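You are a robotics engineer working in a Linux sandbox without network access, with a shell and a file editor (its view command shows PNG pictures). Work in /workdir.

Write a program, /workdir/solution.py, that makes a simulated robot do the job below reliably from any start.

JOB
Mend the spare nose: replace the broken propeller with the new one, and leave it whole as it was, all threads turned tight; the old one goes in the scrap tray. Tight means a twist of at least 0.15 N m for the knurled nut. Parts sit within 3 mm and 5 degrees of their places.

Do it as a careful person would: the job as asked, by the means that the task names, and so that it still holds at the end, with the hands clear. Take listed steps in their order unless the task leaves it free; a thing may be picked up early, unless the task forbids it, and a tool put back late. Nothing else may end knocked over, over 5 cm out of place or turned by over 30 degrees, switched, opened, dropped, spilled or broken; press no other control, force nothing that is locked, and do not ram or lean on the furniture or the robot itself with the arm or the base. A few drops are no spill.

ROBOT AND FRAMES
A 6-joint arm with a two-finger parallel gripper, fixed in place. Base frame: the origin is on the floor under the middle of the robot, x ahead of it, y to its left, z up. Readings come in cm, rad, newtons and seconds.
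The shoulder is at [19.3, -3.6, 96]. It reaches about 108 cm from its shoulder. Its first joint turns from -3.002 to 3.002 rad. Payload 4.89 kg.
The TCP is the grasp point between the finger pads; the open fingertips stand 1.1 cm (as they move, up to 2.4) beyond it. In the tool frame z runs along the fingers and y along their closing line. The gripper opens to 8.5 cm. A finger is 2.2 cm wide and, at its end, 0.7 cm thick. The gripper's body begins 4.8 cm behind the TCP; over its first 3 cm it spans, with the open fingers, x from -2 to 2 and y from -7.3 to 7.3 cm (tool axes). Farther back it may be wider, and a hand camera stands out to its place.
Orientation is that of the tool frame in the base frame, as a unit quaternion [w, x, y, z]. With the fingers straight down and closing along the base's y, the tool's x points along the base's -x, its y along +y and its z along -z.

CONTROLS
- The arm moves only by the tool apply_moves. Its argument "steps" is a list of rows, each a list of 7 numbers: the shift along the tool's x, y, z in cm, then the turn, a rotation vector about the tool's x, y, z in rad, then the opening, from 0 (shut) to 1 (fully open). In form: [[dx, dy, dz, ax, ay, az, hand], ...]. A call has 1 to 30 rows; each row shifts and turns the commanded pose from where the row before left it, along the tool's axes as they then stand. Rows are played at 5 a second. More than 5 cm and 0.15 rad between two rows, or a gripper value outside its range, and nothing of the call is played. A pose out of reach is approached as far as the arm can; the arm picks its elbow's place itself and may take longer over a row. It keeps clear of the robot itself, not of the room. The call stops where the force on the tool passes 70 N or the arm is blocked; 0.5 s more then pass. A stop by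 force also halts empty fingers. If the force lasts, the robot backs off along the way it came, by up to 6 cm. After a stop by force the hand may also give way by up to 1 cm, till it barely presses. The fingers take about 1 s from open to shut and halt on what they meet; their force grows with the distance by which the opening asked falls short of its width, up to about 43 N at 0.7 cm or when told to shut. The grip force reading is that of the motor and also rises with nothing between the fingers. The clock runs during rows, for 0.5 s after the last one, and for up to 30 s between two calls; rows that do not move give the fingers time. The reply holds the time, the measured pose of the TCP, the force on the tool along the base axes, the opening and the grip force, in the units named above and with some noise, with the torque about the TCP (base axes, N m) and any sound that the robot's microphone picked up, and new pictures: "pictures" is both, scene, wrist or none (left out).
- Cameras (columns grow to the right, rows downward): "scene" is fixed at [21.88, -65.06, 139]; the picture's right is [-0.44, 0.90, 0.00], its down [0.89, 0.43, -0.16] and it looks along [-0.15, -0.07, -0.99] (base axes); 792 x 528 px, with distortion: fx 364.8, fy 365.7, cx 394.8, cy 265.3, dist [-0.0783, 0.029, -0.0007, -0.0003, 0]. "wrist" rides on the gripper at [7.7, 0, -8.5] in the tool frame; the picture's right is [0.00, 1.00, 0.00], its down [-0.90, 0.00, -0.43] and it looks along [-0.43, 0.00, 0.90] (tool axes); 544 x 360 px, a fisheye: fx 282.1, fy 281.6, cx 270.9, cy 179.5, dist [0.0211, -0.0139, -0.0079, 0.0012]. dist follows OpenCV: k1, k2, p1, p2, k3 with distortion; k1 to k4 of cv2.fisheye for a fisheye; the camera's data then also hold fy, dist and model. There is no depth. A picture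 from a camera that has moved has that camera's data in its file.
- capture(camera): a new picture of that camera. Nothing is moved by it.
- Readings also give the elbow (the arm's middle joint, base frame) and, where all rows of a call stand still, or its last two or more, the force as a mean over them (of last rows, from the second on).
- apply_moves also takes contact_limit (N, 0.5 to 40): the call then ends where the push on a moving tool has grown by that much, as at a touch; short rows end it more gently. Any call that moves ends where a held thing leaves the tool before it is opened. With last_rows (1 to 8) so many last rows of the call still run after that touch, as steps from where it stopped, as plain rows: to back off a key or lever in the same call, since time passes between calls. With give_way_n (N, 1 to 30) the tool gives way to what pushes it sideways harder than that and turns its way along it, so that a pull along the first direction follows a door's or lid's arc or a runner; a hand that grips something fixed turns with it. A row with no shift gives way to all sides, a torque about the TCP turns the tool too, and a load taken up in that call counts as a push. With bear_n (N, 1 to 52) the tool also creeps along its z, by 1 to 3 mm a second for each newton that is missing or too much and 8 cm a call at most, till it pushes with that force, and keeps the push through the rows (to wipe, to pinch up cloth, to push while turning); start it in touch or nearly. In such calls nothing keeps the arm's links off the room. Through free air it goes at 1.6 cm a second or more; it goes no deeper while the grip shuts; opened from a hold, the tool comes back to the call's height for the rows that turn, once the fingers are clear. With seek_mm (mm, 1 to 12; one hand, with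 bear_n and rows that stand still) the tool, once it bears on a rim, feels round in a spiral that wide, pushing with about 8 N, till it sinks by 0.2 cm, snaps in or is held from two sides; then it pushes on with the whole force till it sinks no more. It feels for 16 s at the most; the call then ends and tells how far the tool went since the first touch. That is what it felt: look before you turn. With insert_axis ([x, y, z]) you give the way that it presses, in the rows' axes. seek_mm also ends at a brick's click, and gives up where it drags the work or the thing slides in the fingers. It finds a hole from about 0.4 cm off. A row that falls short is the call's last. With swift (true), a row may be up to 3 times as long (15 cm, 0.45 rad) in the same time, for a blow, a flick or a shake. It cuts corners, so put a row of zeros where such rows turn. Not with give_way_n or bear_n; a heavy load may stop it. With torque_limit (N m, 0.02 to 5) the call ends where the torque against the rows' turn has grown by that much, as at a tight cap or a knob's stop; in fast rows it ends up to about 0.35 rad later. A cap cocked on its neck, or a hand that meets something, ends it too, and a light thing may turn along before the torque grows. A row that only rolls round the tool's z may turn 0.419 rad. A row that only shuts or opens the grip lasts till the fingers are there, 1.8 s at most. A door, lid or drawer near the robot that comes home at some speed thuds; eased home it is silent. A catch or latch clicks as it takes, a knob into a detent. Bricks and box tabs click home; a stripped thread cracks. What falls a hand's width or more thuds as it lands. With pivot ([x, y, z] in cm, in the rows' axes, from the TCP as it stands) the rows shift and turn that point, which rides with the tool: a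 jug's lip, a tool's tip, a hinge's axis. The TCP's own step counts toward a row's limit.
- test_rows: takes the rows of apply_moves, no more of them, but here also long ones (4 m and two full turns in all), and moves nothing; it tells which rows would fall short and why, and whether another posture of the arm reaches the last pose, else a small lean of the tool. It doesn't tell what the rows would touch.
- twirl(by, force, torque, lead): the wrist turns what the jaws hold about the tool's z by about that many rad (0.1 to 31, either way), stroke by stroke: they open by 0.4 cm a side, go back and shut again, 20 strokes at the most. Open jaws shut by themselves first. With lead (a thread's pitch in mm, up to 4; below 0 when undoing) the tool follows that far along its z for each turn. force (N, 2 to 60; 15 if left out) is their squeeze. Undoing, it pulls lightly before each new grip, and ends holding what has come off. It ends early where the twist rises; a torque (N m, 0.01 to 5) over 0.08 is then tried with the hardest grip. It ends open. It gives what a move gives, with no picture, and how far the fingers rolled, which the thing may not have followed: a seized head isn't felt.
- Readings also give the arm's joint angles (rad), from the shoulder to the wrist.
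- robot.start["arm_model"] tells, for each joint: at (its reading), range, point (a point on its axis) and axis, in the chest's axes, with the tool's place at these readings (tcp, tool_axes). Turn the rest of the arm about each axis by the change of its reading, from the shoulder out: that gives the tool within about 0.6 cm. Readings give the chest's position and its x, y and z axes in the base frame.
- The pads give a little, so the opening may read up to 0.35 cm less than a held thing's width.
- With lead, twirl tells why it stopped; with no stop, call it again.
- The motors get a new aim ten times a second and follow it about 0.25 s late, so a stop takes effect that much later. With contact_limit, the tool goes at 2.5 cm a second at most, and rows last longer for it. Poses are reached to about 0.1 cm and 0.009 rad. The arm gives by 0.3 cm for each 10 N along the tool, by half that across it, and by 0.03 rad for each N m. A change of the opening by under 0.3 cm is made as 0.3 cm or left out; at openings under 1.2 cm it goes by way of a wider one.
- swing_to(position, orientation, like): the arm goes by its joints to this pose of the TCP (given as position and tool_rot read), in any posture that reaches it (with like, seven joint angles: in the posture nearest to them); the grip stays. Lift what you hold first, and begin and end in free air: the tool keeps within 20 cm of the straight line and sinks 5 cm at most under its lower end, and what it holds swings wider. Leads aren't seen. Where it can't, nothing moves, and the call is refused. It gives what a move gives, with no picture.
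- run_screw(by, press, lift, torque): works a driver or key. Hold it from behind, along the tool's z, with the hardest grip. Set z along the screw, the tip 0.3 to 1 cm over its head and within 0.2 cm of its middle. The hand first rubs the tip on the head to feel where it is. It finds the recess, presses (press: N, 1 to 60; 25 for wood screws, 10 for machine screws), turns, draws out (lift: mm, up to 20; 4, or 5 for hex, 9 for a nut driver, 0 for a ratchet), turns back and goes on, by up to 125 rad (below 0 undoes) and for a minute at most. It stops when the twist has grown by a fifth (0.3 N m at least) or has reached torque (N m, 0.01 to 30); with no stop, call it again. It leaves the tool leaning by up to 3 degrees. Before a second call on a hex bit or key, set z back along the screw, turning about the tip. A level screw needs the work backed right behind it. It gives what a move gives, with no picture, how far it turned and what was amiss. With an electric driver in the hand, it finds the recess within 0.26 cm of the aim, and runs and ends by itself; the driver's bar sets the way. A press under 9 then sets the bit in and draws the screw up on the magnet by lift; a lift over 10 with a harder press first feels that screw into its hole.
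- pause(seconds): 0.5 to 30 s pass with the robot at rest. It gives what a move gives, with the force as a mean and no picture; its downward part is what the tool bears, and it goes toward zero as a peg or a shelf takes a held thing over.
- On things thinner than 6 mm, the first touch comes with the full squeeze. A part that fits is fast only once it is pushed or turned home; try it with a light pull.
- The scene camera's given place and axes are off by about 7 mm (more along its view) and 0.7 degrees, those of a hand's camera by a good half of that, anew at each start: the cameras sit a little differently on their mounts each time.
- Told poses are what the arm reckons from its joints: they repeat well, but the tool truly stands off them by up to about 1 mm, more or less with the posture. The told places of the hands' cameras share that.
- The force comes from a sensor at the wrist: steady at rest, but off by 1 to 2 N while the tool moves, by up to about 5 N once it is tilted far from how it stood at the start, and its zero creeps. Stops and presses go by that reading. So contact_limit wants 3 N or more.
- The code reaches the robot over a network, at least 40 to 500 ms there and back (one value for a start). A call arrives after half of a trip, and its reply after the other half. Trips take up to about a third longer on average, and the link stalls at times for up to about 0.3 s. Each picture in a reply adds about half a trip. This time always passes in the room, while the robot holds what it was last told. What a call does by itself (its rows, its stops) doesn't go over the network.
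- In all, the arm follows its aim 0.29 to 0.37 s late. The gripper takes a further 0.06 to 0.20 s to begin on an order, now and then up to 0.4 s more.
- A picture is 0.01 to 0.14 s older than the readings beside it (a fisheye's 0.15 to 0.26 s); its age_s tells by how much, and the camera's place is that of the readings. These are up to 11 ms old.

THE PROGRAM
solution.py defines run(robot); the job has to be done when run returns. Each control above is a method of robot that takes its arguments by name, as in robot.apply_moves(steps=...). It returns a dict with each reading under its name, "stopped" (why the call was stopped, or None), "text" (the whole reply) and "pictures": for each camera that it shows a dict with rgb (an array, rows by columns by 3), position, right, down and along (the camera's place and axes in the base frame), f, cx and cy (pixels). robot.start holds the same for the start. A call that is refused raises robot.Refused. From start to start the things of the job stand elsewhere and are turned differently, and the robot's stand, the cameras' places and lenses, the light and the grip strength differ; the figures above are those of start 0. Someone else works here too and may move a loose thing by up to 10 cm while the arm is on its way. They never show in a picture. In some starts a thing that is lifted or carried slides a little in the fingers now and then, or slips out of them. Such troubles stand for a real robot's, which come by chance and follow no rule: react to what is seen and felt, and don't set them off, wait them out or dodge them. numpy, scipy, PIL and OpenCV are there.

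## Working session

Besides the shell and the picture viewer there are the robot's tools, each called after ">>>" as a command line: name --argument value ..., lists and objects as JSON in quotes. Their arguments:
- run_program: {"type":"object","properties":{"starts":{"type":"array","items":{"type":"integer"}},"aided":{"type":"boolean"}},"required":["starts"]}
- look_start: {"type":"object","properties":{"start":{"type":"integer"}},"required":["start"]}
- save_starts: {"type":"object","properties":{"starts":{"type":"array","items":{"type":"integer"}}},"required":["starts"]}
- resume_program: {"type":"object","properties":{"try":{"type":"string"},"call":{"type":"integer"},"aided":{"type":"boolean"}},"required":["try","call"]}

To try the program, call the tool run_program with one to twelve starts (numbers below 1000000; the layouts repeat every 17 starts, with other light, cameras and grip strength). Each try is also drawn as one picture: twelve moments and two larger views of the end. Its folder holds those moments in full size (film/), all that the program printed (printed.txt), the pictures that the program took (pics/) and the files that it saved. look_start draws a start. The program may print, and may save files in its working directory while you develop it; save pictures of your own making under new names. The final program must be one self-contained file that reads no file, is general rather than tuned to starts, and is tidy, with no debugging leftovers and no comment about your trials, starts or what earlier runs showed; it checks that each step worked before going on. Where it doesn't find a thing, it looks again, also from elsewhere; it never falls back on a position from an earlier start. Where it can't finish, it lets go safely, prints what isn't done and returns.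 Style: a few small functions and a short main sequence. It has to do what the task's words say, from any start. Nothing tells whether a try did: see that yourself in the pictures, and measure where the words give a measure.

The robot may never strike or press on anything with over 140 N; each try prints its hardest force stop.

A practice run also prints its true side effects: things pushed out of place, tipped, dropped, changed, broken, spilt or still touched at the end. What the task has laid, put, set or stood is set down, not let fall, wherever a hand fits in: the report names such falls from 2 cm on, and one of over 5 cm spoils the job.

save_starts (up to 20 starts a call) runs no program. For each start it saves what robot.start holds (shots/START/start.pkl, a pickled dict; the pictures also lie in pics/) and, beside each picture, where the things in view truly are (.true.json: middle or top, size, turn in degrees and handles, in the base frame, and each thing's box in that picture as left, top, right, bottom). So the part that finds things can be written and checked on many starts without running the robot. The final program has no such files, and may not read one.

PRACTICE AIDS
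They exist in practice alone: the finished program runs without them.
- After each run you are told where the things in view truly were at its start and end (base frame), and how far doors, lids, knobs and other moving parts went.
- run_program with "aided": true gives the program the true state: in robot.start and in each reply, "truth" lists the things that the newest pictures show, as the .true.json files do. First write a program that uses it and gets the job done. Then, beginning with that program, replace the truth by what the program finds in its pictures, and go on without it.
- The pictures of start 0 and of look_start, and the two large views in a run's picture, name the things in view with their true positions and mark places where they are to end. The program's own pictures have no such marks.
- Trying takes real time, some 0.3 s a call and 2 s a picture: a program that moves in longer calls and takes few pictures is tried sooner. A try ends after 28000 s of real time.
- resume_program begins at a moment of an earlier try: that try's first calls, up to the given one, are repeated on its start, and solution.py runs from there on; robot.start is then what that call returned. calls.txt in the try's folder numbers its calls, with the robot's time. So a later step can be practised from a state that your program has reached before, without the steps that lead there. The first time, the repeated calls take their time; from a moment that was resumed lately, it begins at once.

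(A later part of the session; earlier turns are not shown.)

>>> run_program --starts '[300,301,302,303,304,305,306,307,308,309,310,311]' --aided true

```text
start 300: the program ran to its end; ended at 879 s after 307 calls; force stops 0; side effects: none; picture: runs/047_start300/film.png
truly, at the start (base frame, cm): new propeller middle [31.0, -67.8, 76.5], turned -45.0 degrees; spinner cone middle [24.0, -82.0, 86.8], turned -135.0 degrees; broken propeller middle [23.0, -82.9, 83.9], turned -135.0 degrees; scrap tray top [4.9, -90.6, 74.4], turned -124.0 degrees
truly, at the end (base frame, cm): new propeller middle [24.0, -82.0, 83.9], turned -135.0 degrees; spinner cone middle [24.0, -82.0, 86.8], turned -135.0 degrees; broken propeller middle [4.0, -90.4, 74.9], turned -34.0 degrees; scrap tray top [4.9, -90.6, 74.4], turned -124.0 degrees; red tape gun middle [40.8, -58.6, 76.9], turned -43.0 degrees; scrap tray middle [4.9, -90.6, 75.3], turned -124.0 degrees
truly, parts that move: brown carton right wall turns from 90 (shut) to 0 (open) degrees: 2 at the start, 2 to 2 on the way, 2 at the end; brown carton right top flap turns from 90 (shut) to 0 (open) degrees: -0 at the start, -0 to -0 on the way, -0 at the end; brown carton right bottom flap turns from 90 (shut) to 0 (open) degrees: -0 at the start, -0 to -0 on the way, -0 at the end; brown carton back wall turns from 90 (shut) to 0 (open) degrees: 178 at the start, 178 to 178 on the way, 178 at the end; brown carton back top flap turns from 90 (shut) to 0 (open) degrees: 0 at the start, 0 to 0 on the way, 0 at the end; brown carton back bottom flap turns from 90 (shut) to 0 (open) degrees: 0 at the start, 0 to 0 on the way, 0 at the end
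[303] The nose is mended.

start 301: the program ran to its end; ended at 875 s after 266 calls; force stops 0; side effects: none; picture: runs/047_start301/film.png
truly, at the start (base frame, cm): new propeller middle [59.9, -31.0, 76.5], turned 0.0 degrees; spinner cone middle [64.9, -46.0, 86.8], turned -90.0 degrees; broken propeller middle [64.9, -47.3, 83.9], turned -90.0 degrees; scrap tray top [58.2, -65.8, 74.4], turned -83.0 degrees
truly, at the end (base frame, cm): new propeller middle [65.0, -46.0, 83.9], turned -90.0 degrees; spinner cone middle [64.9, -46.0, 86.8], turned -89.0 degrees; broken propeller middle [57.4, -66.2, 74.9], turned 7.0 degrees; scrap tray top [58.2, -65.8, 74.4], turned -83.0 degrees; red tape gun middle [60.3, -17.6, 76.9], turned 2.0 degrees; propeller leaflet middle [88.3, -51.5, 87.3], turned -80.0 degrees; scrap tray middle [58.2, -65.8, 75.3], turned -83.0 degrees
truly, parts that move: brown carton right wall turns from 90 (shut) to 0 (open) degrees: 2 at the start, 2 to 2 on the way, 2 at the end; brown carton right top flap turns from 90 (shut) to 0 (open) degrees: -0 at the start, -0 to -0 on the way, -0 at the end; brown carton right bottom flap turns from 90 (shut) to 0 (open) degrees: -0 at the start, -0 to -0 on the way, -0 at the end; brown carton back wall turns from 90 (shut) to 0 (open) degrees: 178 at the start, 178 to 178 on the way, 178 at the end; brown carton back top flap turns from 90 (shut) to 0 (open) degrees: 0 at the start, 0 to 0 on the way, 0 at the end; brown carton back bottom flap turns from 90 (shut) to 0 (open) degrees: 0 at the start, 0 to 0 on the way, 0 at the end
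[263] The nose is mended.

start 302: the program ran to its end; ended at 869 s after 262 calls; force stops 0; side effects: none; picture: runs/047_start302/film.png
truly, at the start (base frame, cm): new propeller middle [24.0, -60.7, 76.5], turned -45.0 degrees; spinner cone middle [16.9, -74.9, 86.8], turned -135.0 degrees; broken propeller middle [15.9, -75.8, 83.9], turned -135.0 degrees; scrap tray top [-2.5, -84.4, 74.4], turned -139.0 degrees; scrap tray middle [-2.5, -84.4, 75.3], turned -139.0 degrees
truly, at the end (base frame, cm): new propeller middle [16.9, -74.8, 83.9], turned -135.0 degrees; spinner cone middle [16.9, -74.9, 86.8], turned -136.0 degrees; broken propeller middle [-3.3, -84.0, 74.9], turned -49.0 degrees; scrap tray top [-2.5, -84.4, 74.4], turned -139.0 degrees; red tape gun middle [33.7, -51.5, 76.9], turned -43.0 degrees; scrap tray middle [-2.5, -84.4, 75.3], turned -139.0 degrees
truly, parts that move: brown carton right wall turns from 90 (shut) to 0 (open) degrees: 2 at the start, 2 to 2 on the way, 2 at the end; brown carton right top flap turns from 90 (shut) to 0 (open) degrees: -0 at the start, -0 to -0 on the way, -0 at the end; brown carton right bottom flap turns from 90 (shut) to 0 (open) degrees: -0 at the start, -0 to -0 on the way, -0 at the end; brown carton back wall turns from 90 (shut) to 0 (open) degrees: 178 at the start, 178 to 178 on the way, 178 at the end; brown carton back top flap turns from 90 (shut) to 0 (open) degrees: 0 at the start, 0 to 0 on the way, 0 at the end; brown carton back bottom flap turns from 90 (shut) to 0 (open) degrees: 0 at the start, 0 to 0 on the way, 0 at the end
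[259] The nose is mended.

start 303: the program ran to its end; ended at 1102 s after 370 calls; force stops 0; side effects: none; picture: runs/047_start303/film.png
truly, at the start (base frame, cm): new propeller middle [27.5, -64.3, 76.5], turned -45.0 degrees; spinner cone middle [20.4, -78.4, 86.8], turned -135.0 degrees; broken propeller middle [19.5, -79.4, 83.9], turned -135.0 degrees; scrap tray top [13.5, -91.9, 74.4], turned -131.0 degrees; brown carton back bottom flap middle [45.1, -32.0, 75.0], turned to 0.0 degrees (shut 90.0, open 0.0); brown carton back wall middle [50.7, -37.6, 75.0], turned to 178.0 degrees (shut 90.0, open 0.0); brown carton front bottom flap middle [54.6, -22.5, 74.2], turned to 0.0 degrees (shut 90.0, open 0.0); brown carton left bottom flap middle [56.8, -20.8, 74.8], turned to 0.0 degrees (shut 90.0, open 0.0); brown carton left wall middle [62.2, -26.1, 74.8], turned to 2.0 degrees (shut 90.0, open 0.0); brown carton back top flap middle [56.3, -43.2, 75.0], turned to 0.0 degrees (shut 90.0, open 0.0); brown carton left top flap middle [67.5, -31.4, 74.8], turned to 0.0 degrees (shut 90.0, open 0.0); brown carton front top flap middle [65.8, -33.6, 74.2], turned to 0.0 degrees (shut 90.0, open 0.0)
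truly, at the end (base frame, cm): new propeller middle [20.5, -78.5, 83.9], turned -33.0 degrees; spinner cone middle [20.4, -78.4, 86.8], turned -137.0 degrees; broken propeller middle [12.8, -91.7, 74.9], turned 140.0 degrees; scrap tray top [13.5, -91.9, 74.4], turned -131.0 degrees; red tape gun middle [37.2, -55.1, 76.9], turned -43.0 degrees; scrap tray middle [13.5, -91.9, 75.3], turned -131.0 degrees
truly, parts that move: brown carton back bottom flap turns from 90 (shut) to 0 (open) degrees: 0 at the start, 0 to 0 on the way, 0 at the end; brown carton back wall turns from 90 (shut) to 0 (open) degrees: 178 at the start, 178 to 178 on the way, 178 at the end; brown carton front bottom flap turns from 90 (shut) to 0 (open) degrees: 0 at the start, 0 to 0 on the way, 0 at the end; brown carton left bottom flap turns from 90 (shut) to 0 (open) degrees: 0 at the start, 0 to 0 on the way, 0 at the end; brown carton left wall turns from 90 (shut) to 0 (open) degrees: 2 at the start, 2 to 2 on the way, 2 at the end; brown carton back top flap turns from 90 (shut) to 0 (open) degrees: 0 at the start, 0 to 0 on the way, 0 at the end; brown carton left top flap turns from 90 (shut) to 0 (open) degrees: 0 at the start, 0 to 0 on the way, 0 at the end; brown carton front top flap turns from 90 (shut) to 0 (open) degrees: 0 at the start, 0 to 0 on the way, 0 at the end
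[87] knurled nut: it slipped out of the fingers
[136] broken propeller: something is in the way of the fingers
[239] washer: something is in the way of the hand
[282] knurled nut: it slipped out of the fingers
[367] The nose is mended.

start 304: the program ran to its end; ended at 823 s after 329 calls; force stops 0; side effects: none; picture: runs/047_start304/film.png
truly, at the start (base frame, cm): new propeller middle [27.5, -71.4, 76.5], turned -45.0 degrees; spinner cone middle [20.4, -85.5, 86.8], turned -135.0 degrees; broken propeller middle [19.5, -86.4, 83.9], turned -135.0 degrees; scrap tray top [6.9, -97.5, 74.4], turned -130.0 degrees; scrap tray middle [6.9, -97.5, 75.3], turned -130.0 degrees
truly, at the end (base frame, cm): new propeller middle [20.4, -85.5, 83.9], turned -135.0 degrees; spinner cone middle [20.4, -85.5, 86.8], turned -135.0 degrees; broken propeller middle [6.4, -97.2, 74.9], turned -39.0 degrees; scrap tray top [6.9, -97.5, 74.4], turned -130.0 degrees; red tape gun middle [37.2, -62.1, 76.9], turned -43.0 degrees; scrap tray middle [6.9, -97.5, 75.3], turned -130.0 degrees
truly, parts that move: brown carton right wall turns from 90 (shut) to 0 (open) degrees: 2 at the start, 2 to 2 on the way, 2 at the end; brown carton right top flap turns from 90 (shut) to 0 (open) degrees: -0 at the start, -0 to -0 on the way, -0 at the end; brown carton right bottom flap turns from 90 (shut) to 0 (open) degrees: -0 at the start, -0 to -0 on the way, -0 at the end; brown carton back wall turns from 90 (shut) to 0 (open) degrees: 178 at the start, 178 to 178 on the way, 178 at the end; brown carton back top flap turns from 90 (shut) to 0 (open) degrees: 0 at the start, 0 to 0 on the way, 0 at the end; brown carton back bottom flap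 turns from 90 (shut) to 0 (open) degrees: 0 at the start, 0 to 0 on the way, 0 at the end
[325] The nose is mended.

start 305: the program ran to its end; ended at 859 s after 223 calls; force stops 0; side effects: none; picture: runs/047_start305/film.png
truly, at the start (base frame, cm): new propeller middle [54.9, -26.0, 76.5], turned 0.0 degrees; spinner cone middle [59.9, -41.0, 86.8], turned -90.0 degrees; broken propeller middle [59.9, -42.3, 83.9], turned -90.0 degrees; scrap tray top [51.4, -59.2, 74.4], turned -97.0 degrees
truly, at the end (base frame, cm): new propeller middle [59.9, -41.0, 83.9], turned -90.0 degrees; spinner cone middle [59.9, -41.0, 86.8], turned -90.0 degrees; broken propeller middle [50.6, -59.5, 74.9], turned -6.0 degrees; scrap tray top [51.4, -59.2, 74.4], turned -97.0 degrees; red tape gun middle [55.3, -12.6, 76.9], turned 2.0 degrees; propeller leaflet middle [81.1, -44.9, 87.3], turned -83.0 degrees; scrap tray middle [51.4, -59.2, 75.3], turned -97.0 degrees
truly, parts that move: brown carton right wall turns from 90 (shut) to 0 (open) degrees: 2 at the start, 2 to 2 on the way, 2 at the end; brown carton right top flap turns from 90 (shut) to 0 (open) degrees: -0 at the start, -0 to -0 on the way, -0 at the end; brown carton right bottom flap turns from 90 (shut) to 0 (open) degrees: -0 at the start, -0 to -0 on the way, -0 at the end; brown carton back wall turns from 90 (shut) to 0 (open) degrees: 178 at the start, 178 to 178 on the way, 178 at the end; brown carton back top flap turns from 90 (shut) to 0 (open) degrees: 0 at the start, 0 to 0 on the way, 0 at the end; brown carton back bottom flap turns from 90 (shut) to 0 (open) degrees: 0 at the start, 0 to 0 on the way, 0 at the end
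[220] The nose is mended.

start 306: the program ran to its end; ended at 848 s after 277 calls; force stops 0; side effects: none; picture: runs/047_start306/film.png
truly, at the start (base frame, cm): new propeller middle [27.5, -64.3, 76.5], turned -45.0 degrees; spinner cone middle [20.4, -78.4, 86.8], turned -135.0 degrees; broken propeller middle [19.5, -79.4, 83.9], turned -135.0 degrees; scrap tray top [0.9, -84.6, 74.4], turned -109.0 degrees; brown carton back wall middle [50.7, -37.6, 75.0], turned to 178.0 degrees (shut 90.0, open 0.0); brown carton back bottom flap middle [45.1, -32.0, 75.0], turned to 0.0 degrees (shut 90.0, open 0.0); brown carton back top flap middle [56.3, -43.2, 75.0], turned to 0.0 degrees (shut 90.0, open 0.0); brown carton left wall middle [62.2, -26.1, 74.8], turned to 2.0 degrees (shut 90.0, open 0.0); brown carton front bottom flap middle [54.6, -22.5, 74.2], turned to 0.0 degrees (shut 90.0, open 0.0); brown carton left bottom flap middle [56.8, -20.8, 74.8], turned to 0.0 degrees (shut 90.0, open 0.0); brown carton front top flap middle [65.8, -33.6, 74.2], turned to 0.0 degrees (shut 90.0, open 0.0); red tape gun middle [37.2, -55.1, 76.9], turned -43.0 degrees; brown carton left top flap middle [67.5, -31.4, 74.8], turned to 0.0 degrees (shut 90.0, open 0.0)
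truly, at the end (base frame, cm): new propeller middle [20.4, -78.4, 83.9], turned -136.0 degrees; spinner cone middle [20.4, -78.4, 86.8], turned -135.0 degrees; broken propeller middle [0.0, -84.7, 74.9], turned -19.0 degrees; scrap tray top [0.9, -84.6, 74.4], turned -109.0 degrees; red tape gun middle [37.2, -55.1, 76.9], turned -43.0 degrees; scrap tray middle [0.9, -84.6, 75.3], turned -109.0 degrees
truly, parts that move: brown carton back wall turns from 90 (shut) to 0 (open) degrees: 178 at the start, 178 to 178 on the way, 178 at the end; brown carton back bottom flap turns from 90 (shut) to 0 (open) degrees: 0 at the start, 0 to 0 on the way, 0 at the end; brown carton back top flap turns from 90 (shut) to 0 (open) degrees: 0 at the start, 0 to 0 on the way, 0 at the end; brown carton left wall turns from 90 (shut) to 0 (open) degrees: 2 at the start, 2 to 2 on the way, 2 at the end; brown carton front bottom flap turns from 90 (shut) to 0 (open) degrees: 0 at the start, 0 to 0 on the way, 0 at the end; brown carton left bottom flap turns from 90 (shut) to 0 (open) degrees: 0 at the start, 0 to 0 on the way, 0 at the end; brown carton front top flap turns from 90 (shut) to 0 (open) degrees: 0 at the start, 0 to 0 on the way, 0 at the end; brown carton left top flap turns from 90 (shut) to 0 (open) degrees: 0 at the start, 0 to 0 on the way, 0 at the end
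[274] The nose is mended.

start 307: the program ran to its end; ended at 47 s after 16 calls; force stops 0; side effects: none; picture: runs/047_start307/film.png
truly, at the start (base frame, cm): new propeller middle [31.0, -53.7, 76.5], turned -45.0 degrees; spinner cone middle [24.0, -67.8, 86.8], turned -135.0 degrees; broken propeller middle [23.0, -68.8, 83.9], turned -135.0 degrees; scrap tray top [9.8, -77.5, 74.4], turned -114.0 degrees
truly, at the end (base frame, cm): new propeller middle [31.0, -53.7, 76.5], turned -45.0 degrees; spinner cone middle [24.0, -67.8, 86.8], turned -135.0 degrees; broken propeller middle [23.0, -68.8, 83.9], turned -135.0 degrees; scrap tray top [9.8, -77.5, 74.4], turned -114.0 degrees; scrap tray middle [9.8, -77.5, 75.3], turned -114.0 degrees; red tape gun middle [40.8, -44.4, 76.9], turned -43.0 degrees; propeller leaflet middle [43.2, -86.0, 87.3], turned -136.0 degrees
[16] Stopped: the arm did not get there. Not done: find the nose and its parts; take the cone off; measure the shaft; undo the nut; take the washer off; lay the broken propeller in the scrap tray; fit the new propeller; fit the washer; tighten the nut; snap the cone on

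start 308: the program ran to its end; ended at 860 s after 266 calls; force stops 0; side effects: none; picture: runs/047_start308/film.png
truly, at the start (base frame, cm): new propeller middle [59.9, -31.0, 76.5], turned 0.0 degrees; spinner cone middle [64.9, -46.0, 86.8], turned -90.0 degrees; broken propeller middle [64.9, -47.4, 83.9], turned -90.0 degrees; scrap tray top [62.9, -69.5, 74.4], turned -90.0 degrees; red tape gun middle [60.3, -17.6, 76.9], turned 2.0 degrees
truly, at the end (base frame, cm): new propeller middle [64.9, -45.9, 83.9], turned -90.0 degrees; spinner cone middle [64.9, -46.0, 86.8], turned -90.0 degrees; broken propeller middle [62.2, -70.1, 74.9], turned 1.0 degrees; scrap tray top [62.9, -69.5, 74.4], turned -90.0 degrees; red tape gun middle [60.3, -17.6, 76.9], turned 2.0 degrees; propeller leaflet middle [89.1, -51.1, 87.3], turned -95.0 degrees
truly, parts that move: brown carton right wall turns from 90 (shut) to 0 (open) degrees: 2 at the start, 2 to 2 on the way, 2 at the end; brown carton right top flap turns from 90 (shut) to 0 (open) degrees: -0 at the start, -0 to -0 on the way, -0 at the end; brown carton right bottom flap turns from 90 (shut) to 0 (open) degrees: -0 at the start, -0 to -0 on the way, -0 at the end; brown carton back wall turns from 90 (shut) to 0 (open) degrees: 178 at the start, 178 to 178 on the way, 178 at the end; brown carton back top flap turns from 90 (shut) to 0 (open) degrees: 0 at the start, 0 to 0 on the way, 0 at the end; brown carton back bottom flap turns from 90 (shut) to 0 (open) degrees: 0 at the start, 0 to 0 on the way, 0 at the end
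[263] The nose is mended.

start 309: the program ran to its end; ended at 916 s after 323 calls; force stops 0; side effects: none; picture: runs/047_start309/film.png
truly, at the start (base frame, cm): new propeller middle [27.5, -71.4, 76.5], turned -45.0 degrees; spinner cone middle [20.4, -85.5, 86.8], turned -135.0 degrees; broken propeller middle [19.5, -86.4, 83.9], turned -135.0 degrees; scrap tray top [-1.1, -94.4, 74.4], turned -124.0 degrees; brown carton back bottom flap middle [45.1, -39.1, 75.0], turned to 0.0 degrees (shut 90.0, open 0.0); brown carton front bottom flap middle [54.6, -29.5, 74.2], turned to 0.0 degrees (shut 90.0, open 0.0); brown carton left bottom flap middle [56.8, -27.9, 74.8], turned to 0.0 degrees (shut 90.0, open 0.0); brown carton back wall middle [50.7, -44.7, 75.0], turned to 178.0 degrees (shut 90.0, open 0.0); brown carton left wall middle [62.2, -33.2, 74.8], turned to 2.0 degrees (shut 90.0, open 0.0); brown carton back top flap middle [56.3, -50.3, 75.0], turned to 0.0 degrees (shut 90.0, open 0.0)
truly, at the end (base frame, cm): new propeller middle [20.4, -85.5, 83.9], turned -135.0 degrees; spinner cone middle [20.4, -85.5, 86.8], turned -135.0 degrees; broken propeller middle [-2.0, -94.0, 74.9], turned -33.0 degrees; scrap tray top [-1.1, -94.4, 74.4], turned -124.0 degrees; red tape gun middle [37.2, -62.1, 76.9], turned -43.0 degrees; propeller leaflet middle [36.0, -103.8, 87.3], turned -133.0 degrees
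truly, parts that move: brown carton back bottom flap turns from 90 (shut) to 0 (open) degrees: 0 at the start, 0 to 0 on the way, 0 at the end; brown carton front bottom flap turns from 90 (shut) to 0 (open) degrees: 0 at the start, 0 to 0 on the way, 0 at the end; brown carton left bottom flap turns from 90 (shut) to 0 (open) degrees: 0 at the start, 0 to 0 on the way, 0 at the end; brown carton back wall turns from 90 (shut) to 0 (open) degrees: 178 at the start, 178 to 178 on the way, 178 at the end; brown carton left wall turns from 90 (shut) to 0 (open) degrees: 2 at the start, 2 to 2 on the way, 2 at the end; brown carton back top flap turns from 90 (shut) to 0 (open) degrees: 0 at the start, 0 to 0 on the way, 0 at the end; brown carton right top flap turns from 90 (shut) to 0 (open) degrees: -0 at the start, -0 to -0 on the way, -0 at the end; brown carton right wall turns from 90 (shut) to 0 (open) degrees: 2 at the start, 2 to 2 on the way, 2 at the end
[319] The nose is mended.

start 310: the program ran to its end; ended at 911 s after 268 calls; force stops 0; side effects: none; picture: runs/047_start310/film.png
truly, at the start (base frame, cm): new propeller middle [59.9, -31.0, 76.5], turned 0.0 degrees; spinner cone middle [64.9, -46.0, 86.8], turned -90.0 degrees; broken propeller middle [64.9, -47.3, 83.9], turned -90.0 degrees; scrap tray top [62.8, -68.8, 74.4], turned -97.0 degrees; brown carton back wall middle [57.4, 4.3, 75.0], turned to 178.0 degrees (shut 90.0, open 0.0); brown carton right wall middle [57.4, 1.5, 74.4], turned to 2.0 degrees (shut 90.0, open 0.0); brown carton back bottom flap middle [49.5, 4.3, 75.0], turned to 0.0 degrees (shut 90.0, open 0.0); brown carton back top flap middle [65.3, 4.3, 75.0], turned to 0.0 degrees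 (shut 90.0, open 0.0); brown carton right bottom flap middle [49.9, 1.5, 74.4], turned to -0.0 degrees (shut 90.0, open 0.0); brown carton right top flap middle [64.9, 1.5, 74.4], turned to -0.0 degrees (shut 90.0, open 0.0)
truly, at the end (base frame, cm): new propeller middle [65.0, -46.0, 83.9], turned -90.0 degrees; spinner cone middle [64.9, -46.0, 86.8], turned -77.0 degrees; broken propeller middle [61.9, -69.1, 74.9], turned -8.0 degrees; scrap tray top [62.8, -68.8, 74.4], turned -97.0 degrees; red tape gun middle [60.3, -17.6, 76.9], turned 2.0 degrees; propeller leaflet middle [89.2, -39.0, 87.3], turned -96.0 degrees
truly, parts that move: brown carton back wall turns from 90 (shut) to 0 (open) degrees: 178 at the start, 178 to 178 on the way, 178 at the end; brown carton right wall turns from 90 (shut) to 0 (open) degrees: 2 at the start, 2 to 2 on the way, 2 at the end; brown carton back bottom flap turns from 90 (shut) to 0 (open) degrees: 0 at the start, 0 to 0 on the way, 0 at the end; brown carton back top flap turns from 90 (shut) to 0 (open) degrees: 0 at the start, 0 to 0 on the way, 0 at the end; brown carton right bottom flap turns from 90 (shut) to 0 (open) degrees: -0 at the start, -0 to -0 on the way, -0 at the end; brown carton right top flap turns from 90 (shut) to 0 (open) degrees: -0 at the start, -0 to -0 on the way, -0 at the end
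[265] The nose is mended.

start 311: the program ran to its end; ended at 851 s after 258 calls; force stops 0; side effects: none; picture: runs/047_start311/film.png
truly, at the start (base frame, cm): new propeller middle [31.0, -53.7, 76.5], turned -45.0 degrees; spinner cone middle [24.0, -67.8, 86.8], turned -135.0 degrees; broken propeller middle [23.0, -68.8, 83.9], turned -135.0 degrees; scrap tray top [6.9, -82.3, 74.4], turned -107.0 degrees
truly, at the end (base frame, cm): new propeller middle [24.0, -67.8, 83.9], turned -135.0 degrees; spinner cone middle [24.0, -67.8, 86.8], turned -136.0 degrees; broken propeller middle [6.1, -82.2, 74.9], turned -17.0 degrees; scrap tray top [6.9, -82.3, 74.4], turned -107.0 degrees; red tape gun middle [40.8, -44.4, 76.9], turned -43.0 degrees; propeller leaflet middle [39.8, -86.8, 87.3], turned -138.0 degrees
truly, parts that move: brown carton right wall turns from 90 (shut) to 0 (open) degrees: 2 at the start, 2 to 2 on the way, 2 at the end; brown carton right top flap turns from 90 (shut) to 0 (open) degrees: -0 at the start, -0 to -0 on the way, -0 at the end; brown carton right bottom flap turns from 90 (shut) to 0 (open) degrees: -0 at the start, -0 to -0 on the way, -0 at the end; brown carton back wall turns from 90 (shut) to 0 (open) degrees: 178 at the start, 178 to 178 on the way, 178 at the end; brown carton back top flap turns from 90 (shut) to 0 (open) degrees: 0 at the start, 0 to 0 on the way, 0 at the end; brown carton back bottom flap turns from 90 (shut) to 0 (open) degrees: 0 at the start, 0 to 0 on the way, 0 at the end
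[255] The nose is mended.
```

```bash
cd /workdir && cat runs/047_start307/log.txt | cut -c1-330; cat runs/047_start307/calls.txt | cut -c1-200
```

```text
  #1 apply 2.6 [17.73, -56.33, 117.59] [-0.6, 0.9, 0.1] 0.0 8.51 q7 1.0 
FIND_NOSE 
  pic 1
  #3 apply 6.8 [16.42, -56.19, 111.97] [0.3, 0.4, 0.5] 0.01 8.51 q7 3.0 
  pic 2
  #5 apply 13.7 [24.44, -55.86, 111.99] [-0.5, 0.3, 0.2] 0.0 8.51 q7 -1.0 
  #6 apply 18.7 [28.5, -55.26, 111.99] [0.3, 0.8, -0.7] 0.01 8.51 q7 -3.1 
  pic 3
  #8 apply 26.6 [24.12, -59.66, 105.05] [-0.1, 0.3, 0.3] 0.01 8.51 q7 0.9 
  #9 apply 29.2 [22.81, -60.74, 103.24] [0.3, 0.8, -0.1] 0.02 8.51 q7 2.0 
  pic 4
  #11 apply 36.1 [22.84, -60.75, 103.29] [0.0, -0.2, -0.4] 0.02 8.51 q7 -2.2 
  #12 apply 37.7 [22.83, -60.75, 103.27] [-0.6, 0.0, 0.0] 0.01 8.51 q7 -2.6 
  pic 5
  #14 apply 44.7 [22.79, -60.76, 97.49] [0.4, -0.6, 0.4] 0.03 8.51 q7 1.1 
  #15 apply 46.1 [22.79, -60.85, 97.08] [0.2, 0.5, 0.4] -0.03 8.51 q7 1.4  out of reach, approached as far as the arm can: row 3 (row 3: joint 4 at its end (1 is at the shoulder); short by 0.2 cm and 0.052 rad)
  #16 apply 47.1 [22.79, -61.01, 97.06] [0.5, 0.6, 0.0] -0.02 8.51 q7 1.4  out of reach, approached as far as the arm can: row 1 (row 1: joint 4 at its end (1 is at the shoulder); short by 0.3 cm and 0.105 rad)
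PRINT Stopped: the arm did not get there. Not done: find the nose and its parts; take the cone off; measure the shaft; undo the nut; take the washer off; lay the broken propeller in the scrap tray; fit the new propeller; fit the washer; tighten the nut; snap the cone on
1 2.6 s apply_moves
2 2.7 s capture
3 6.8 s apply_moves
4 6.9 s capture
5 13.7 s apply_moves
6 18.7 s apply_moves
7 18.8 s capture
8 26.6 s apply_moves
9 29.2 s apply_moves
10 29.3 s capture
11 36.1 s apply_moves
12 37.7 s apply_moves
13 37.8 s capture
14 44.7 s apply_moves
15 46.1 s apply_moves
16 47.1 s apply_moves
```

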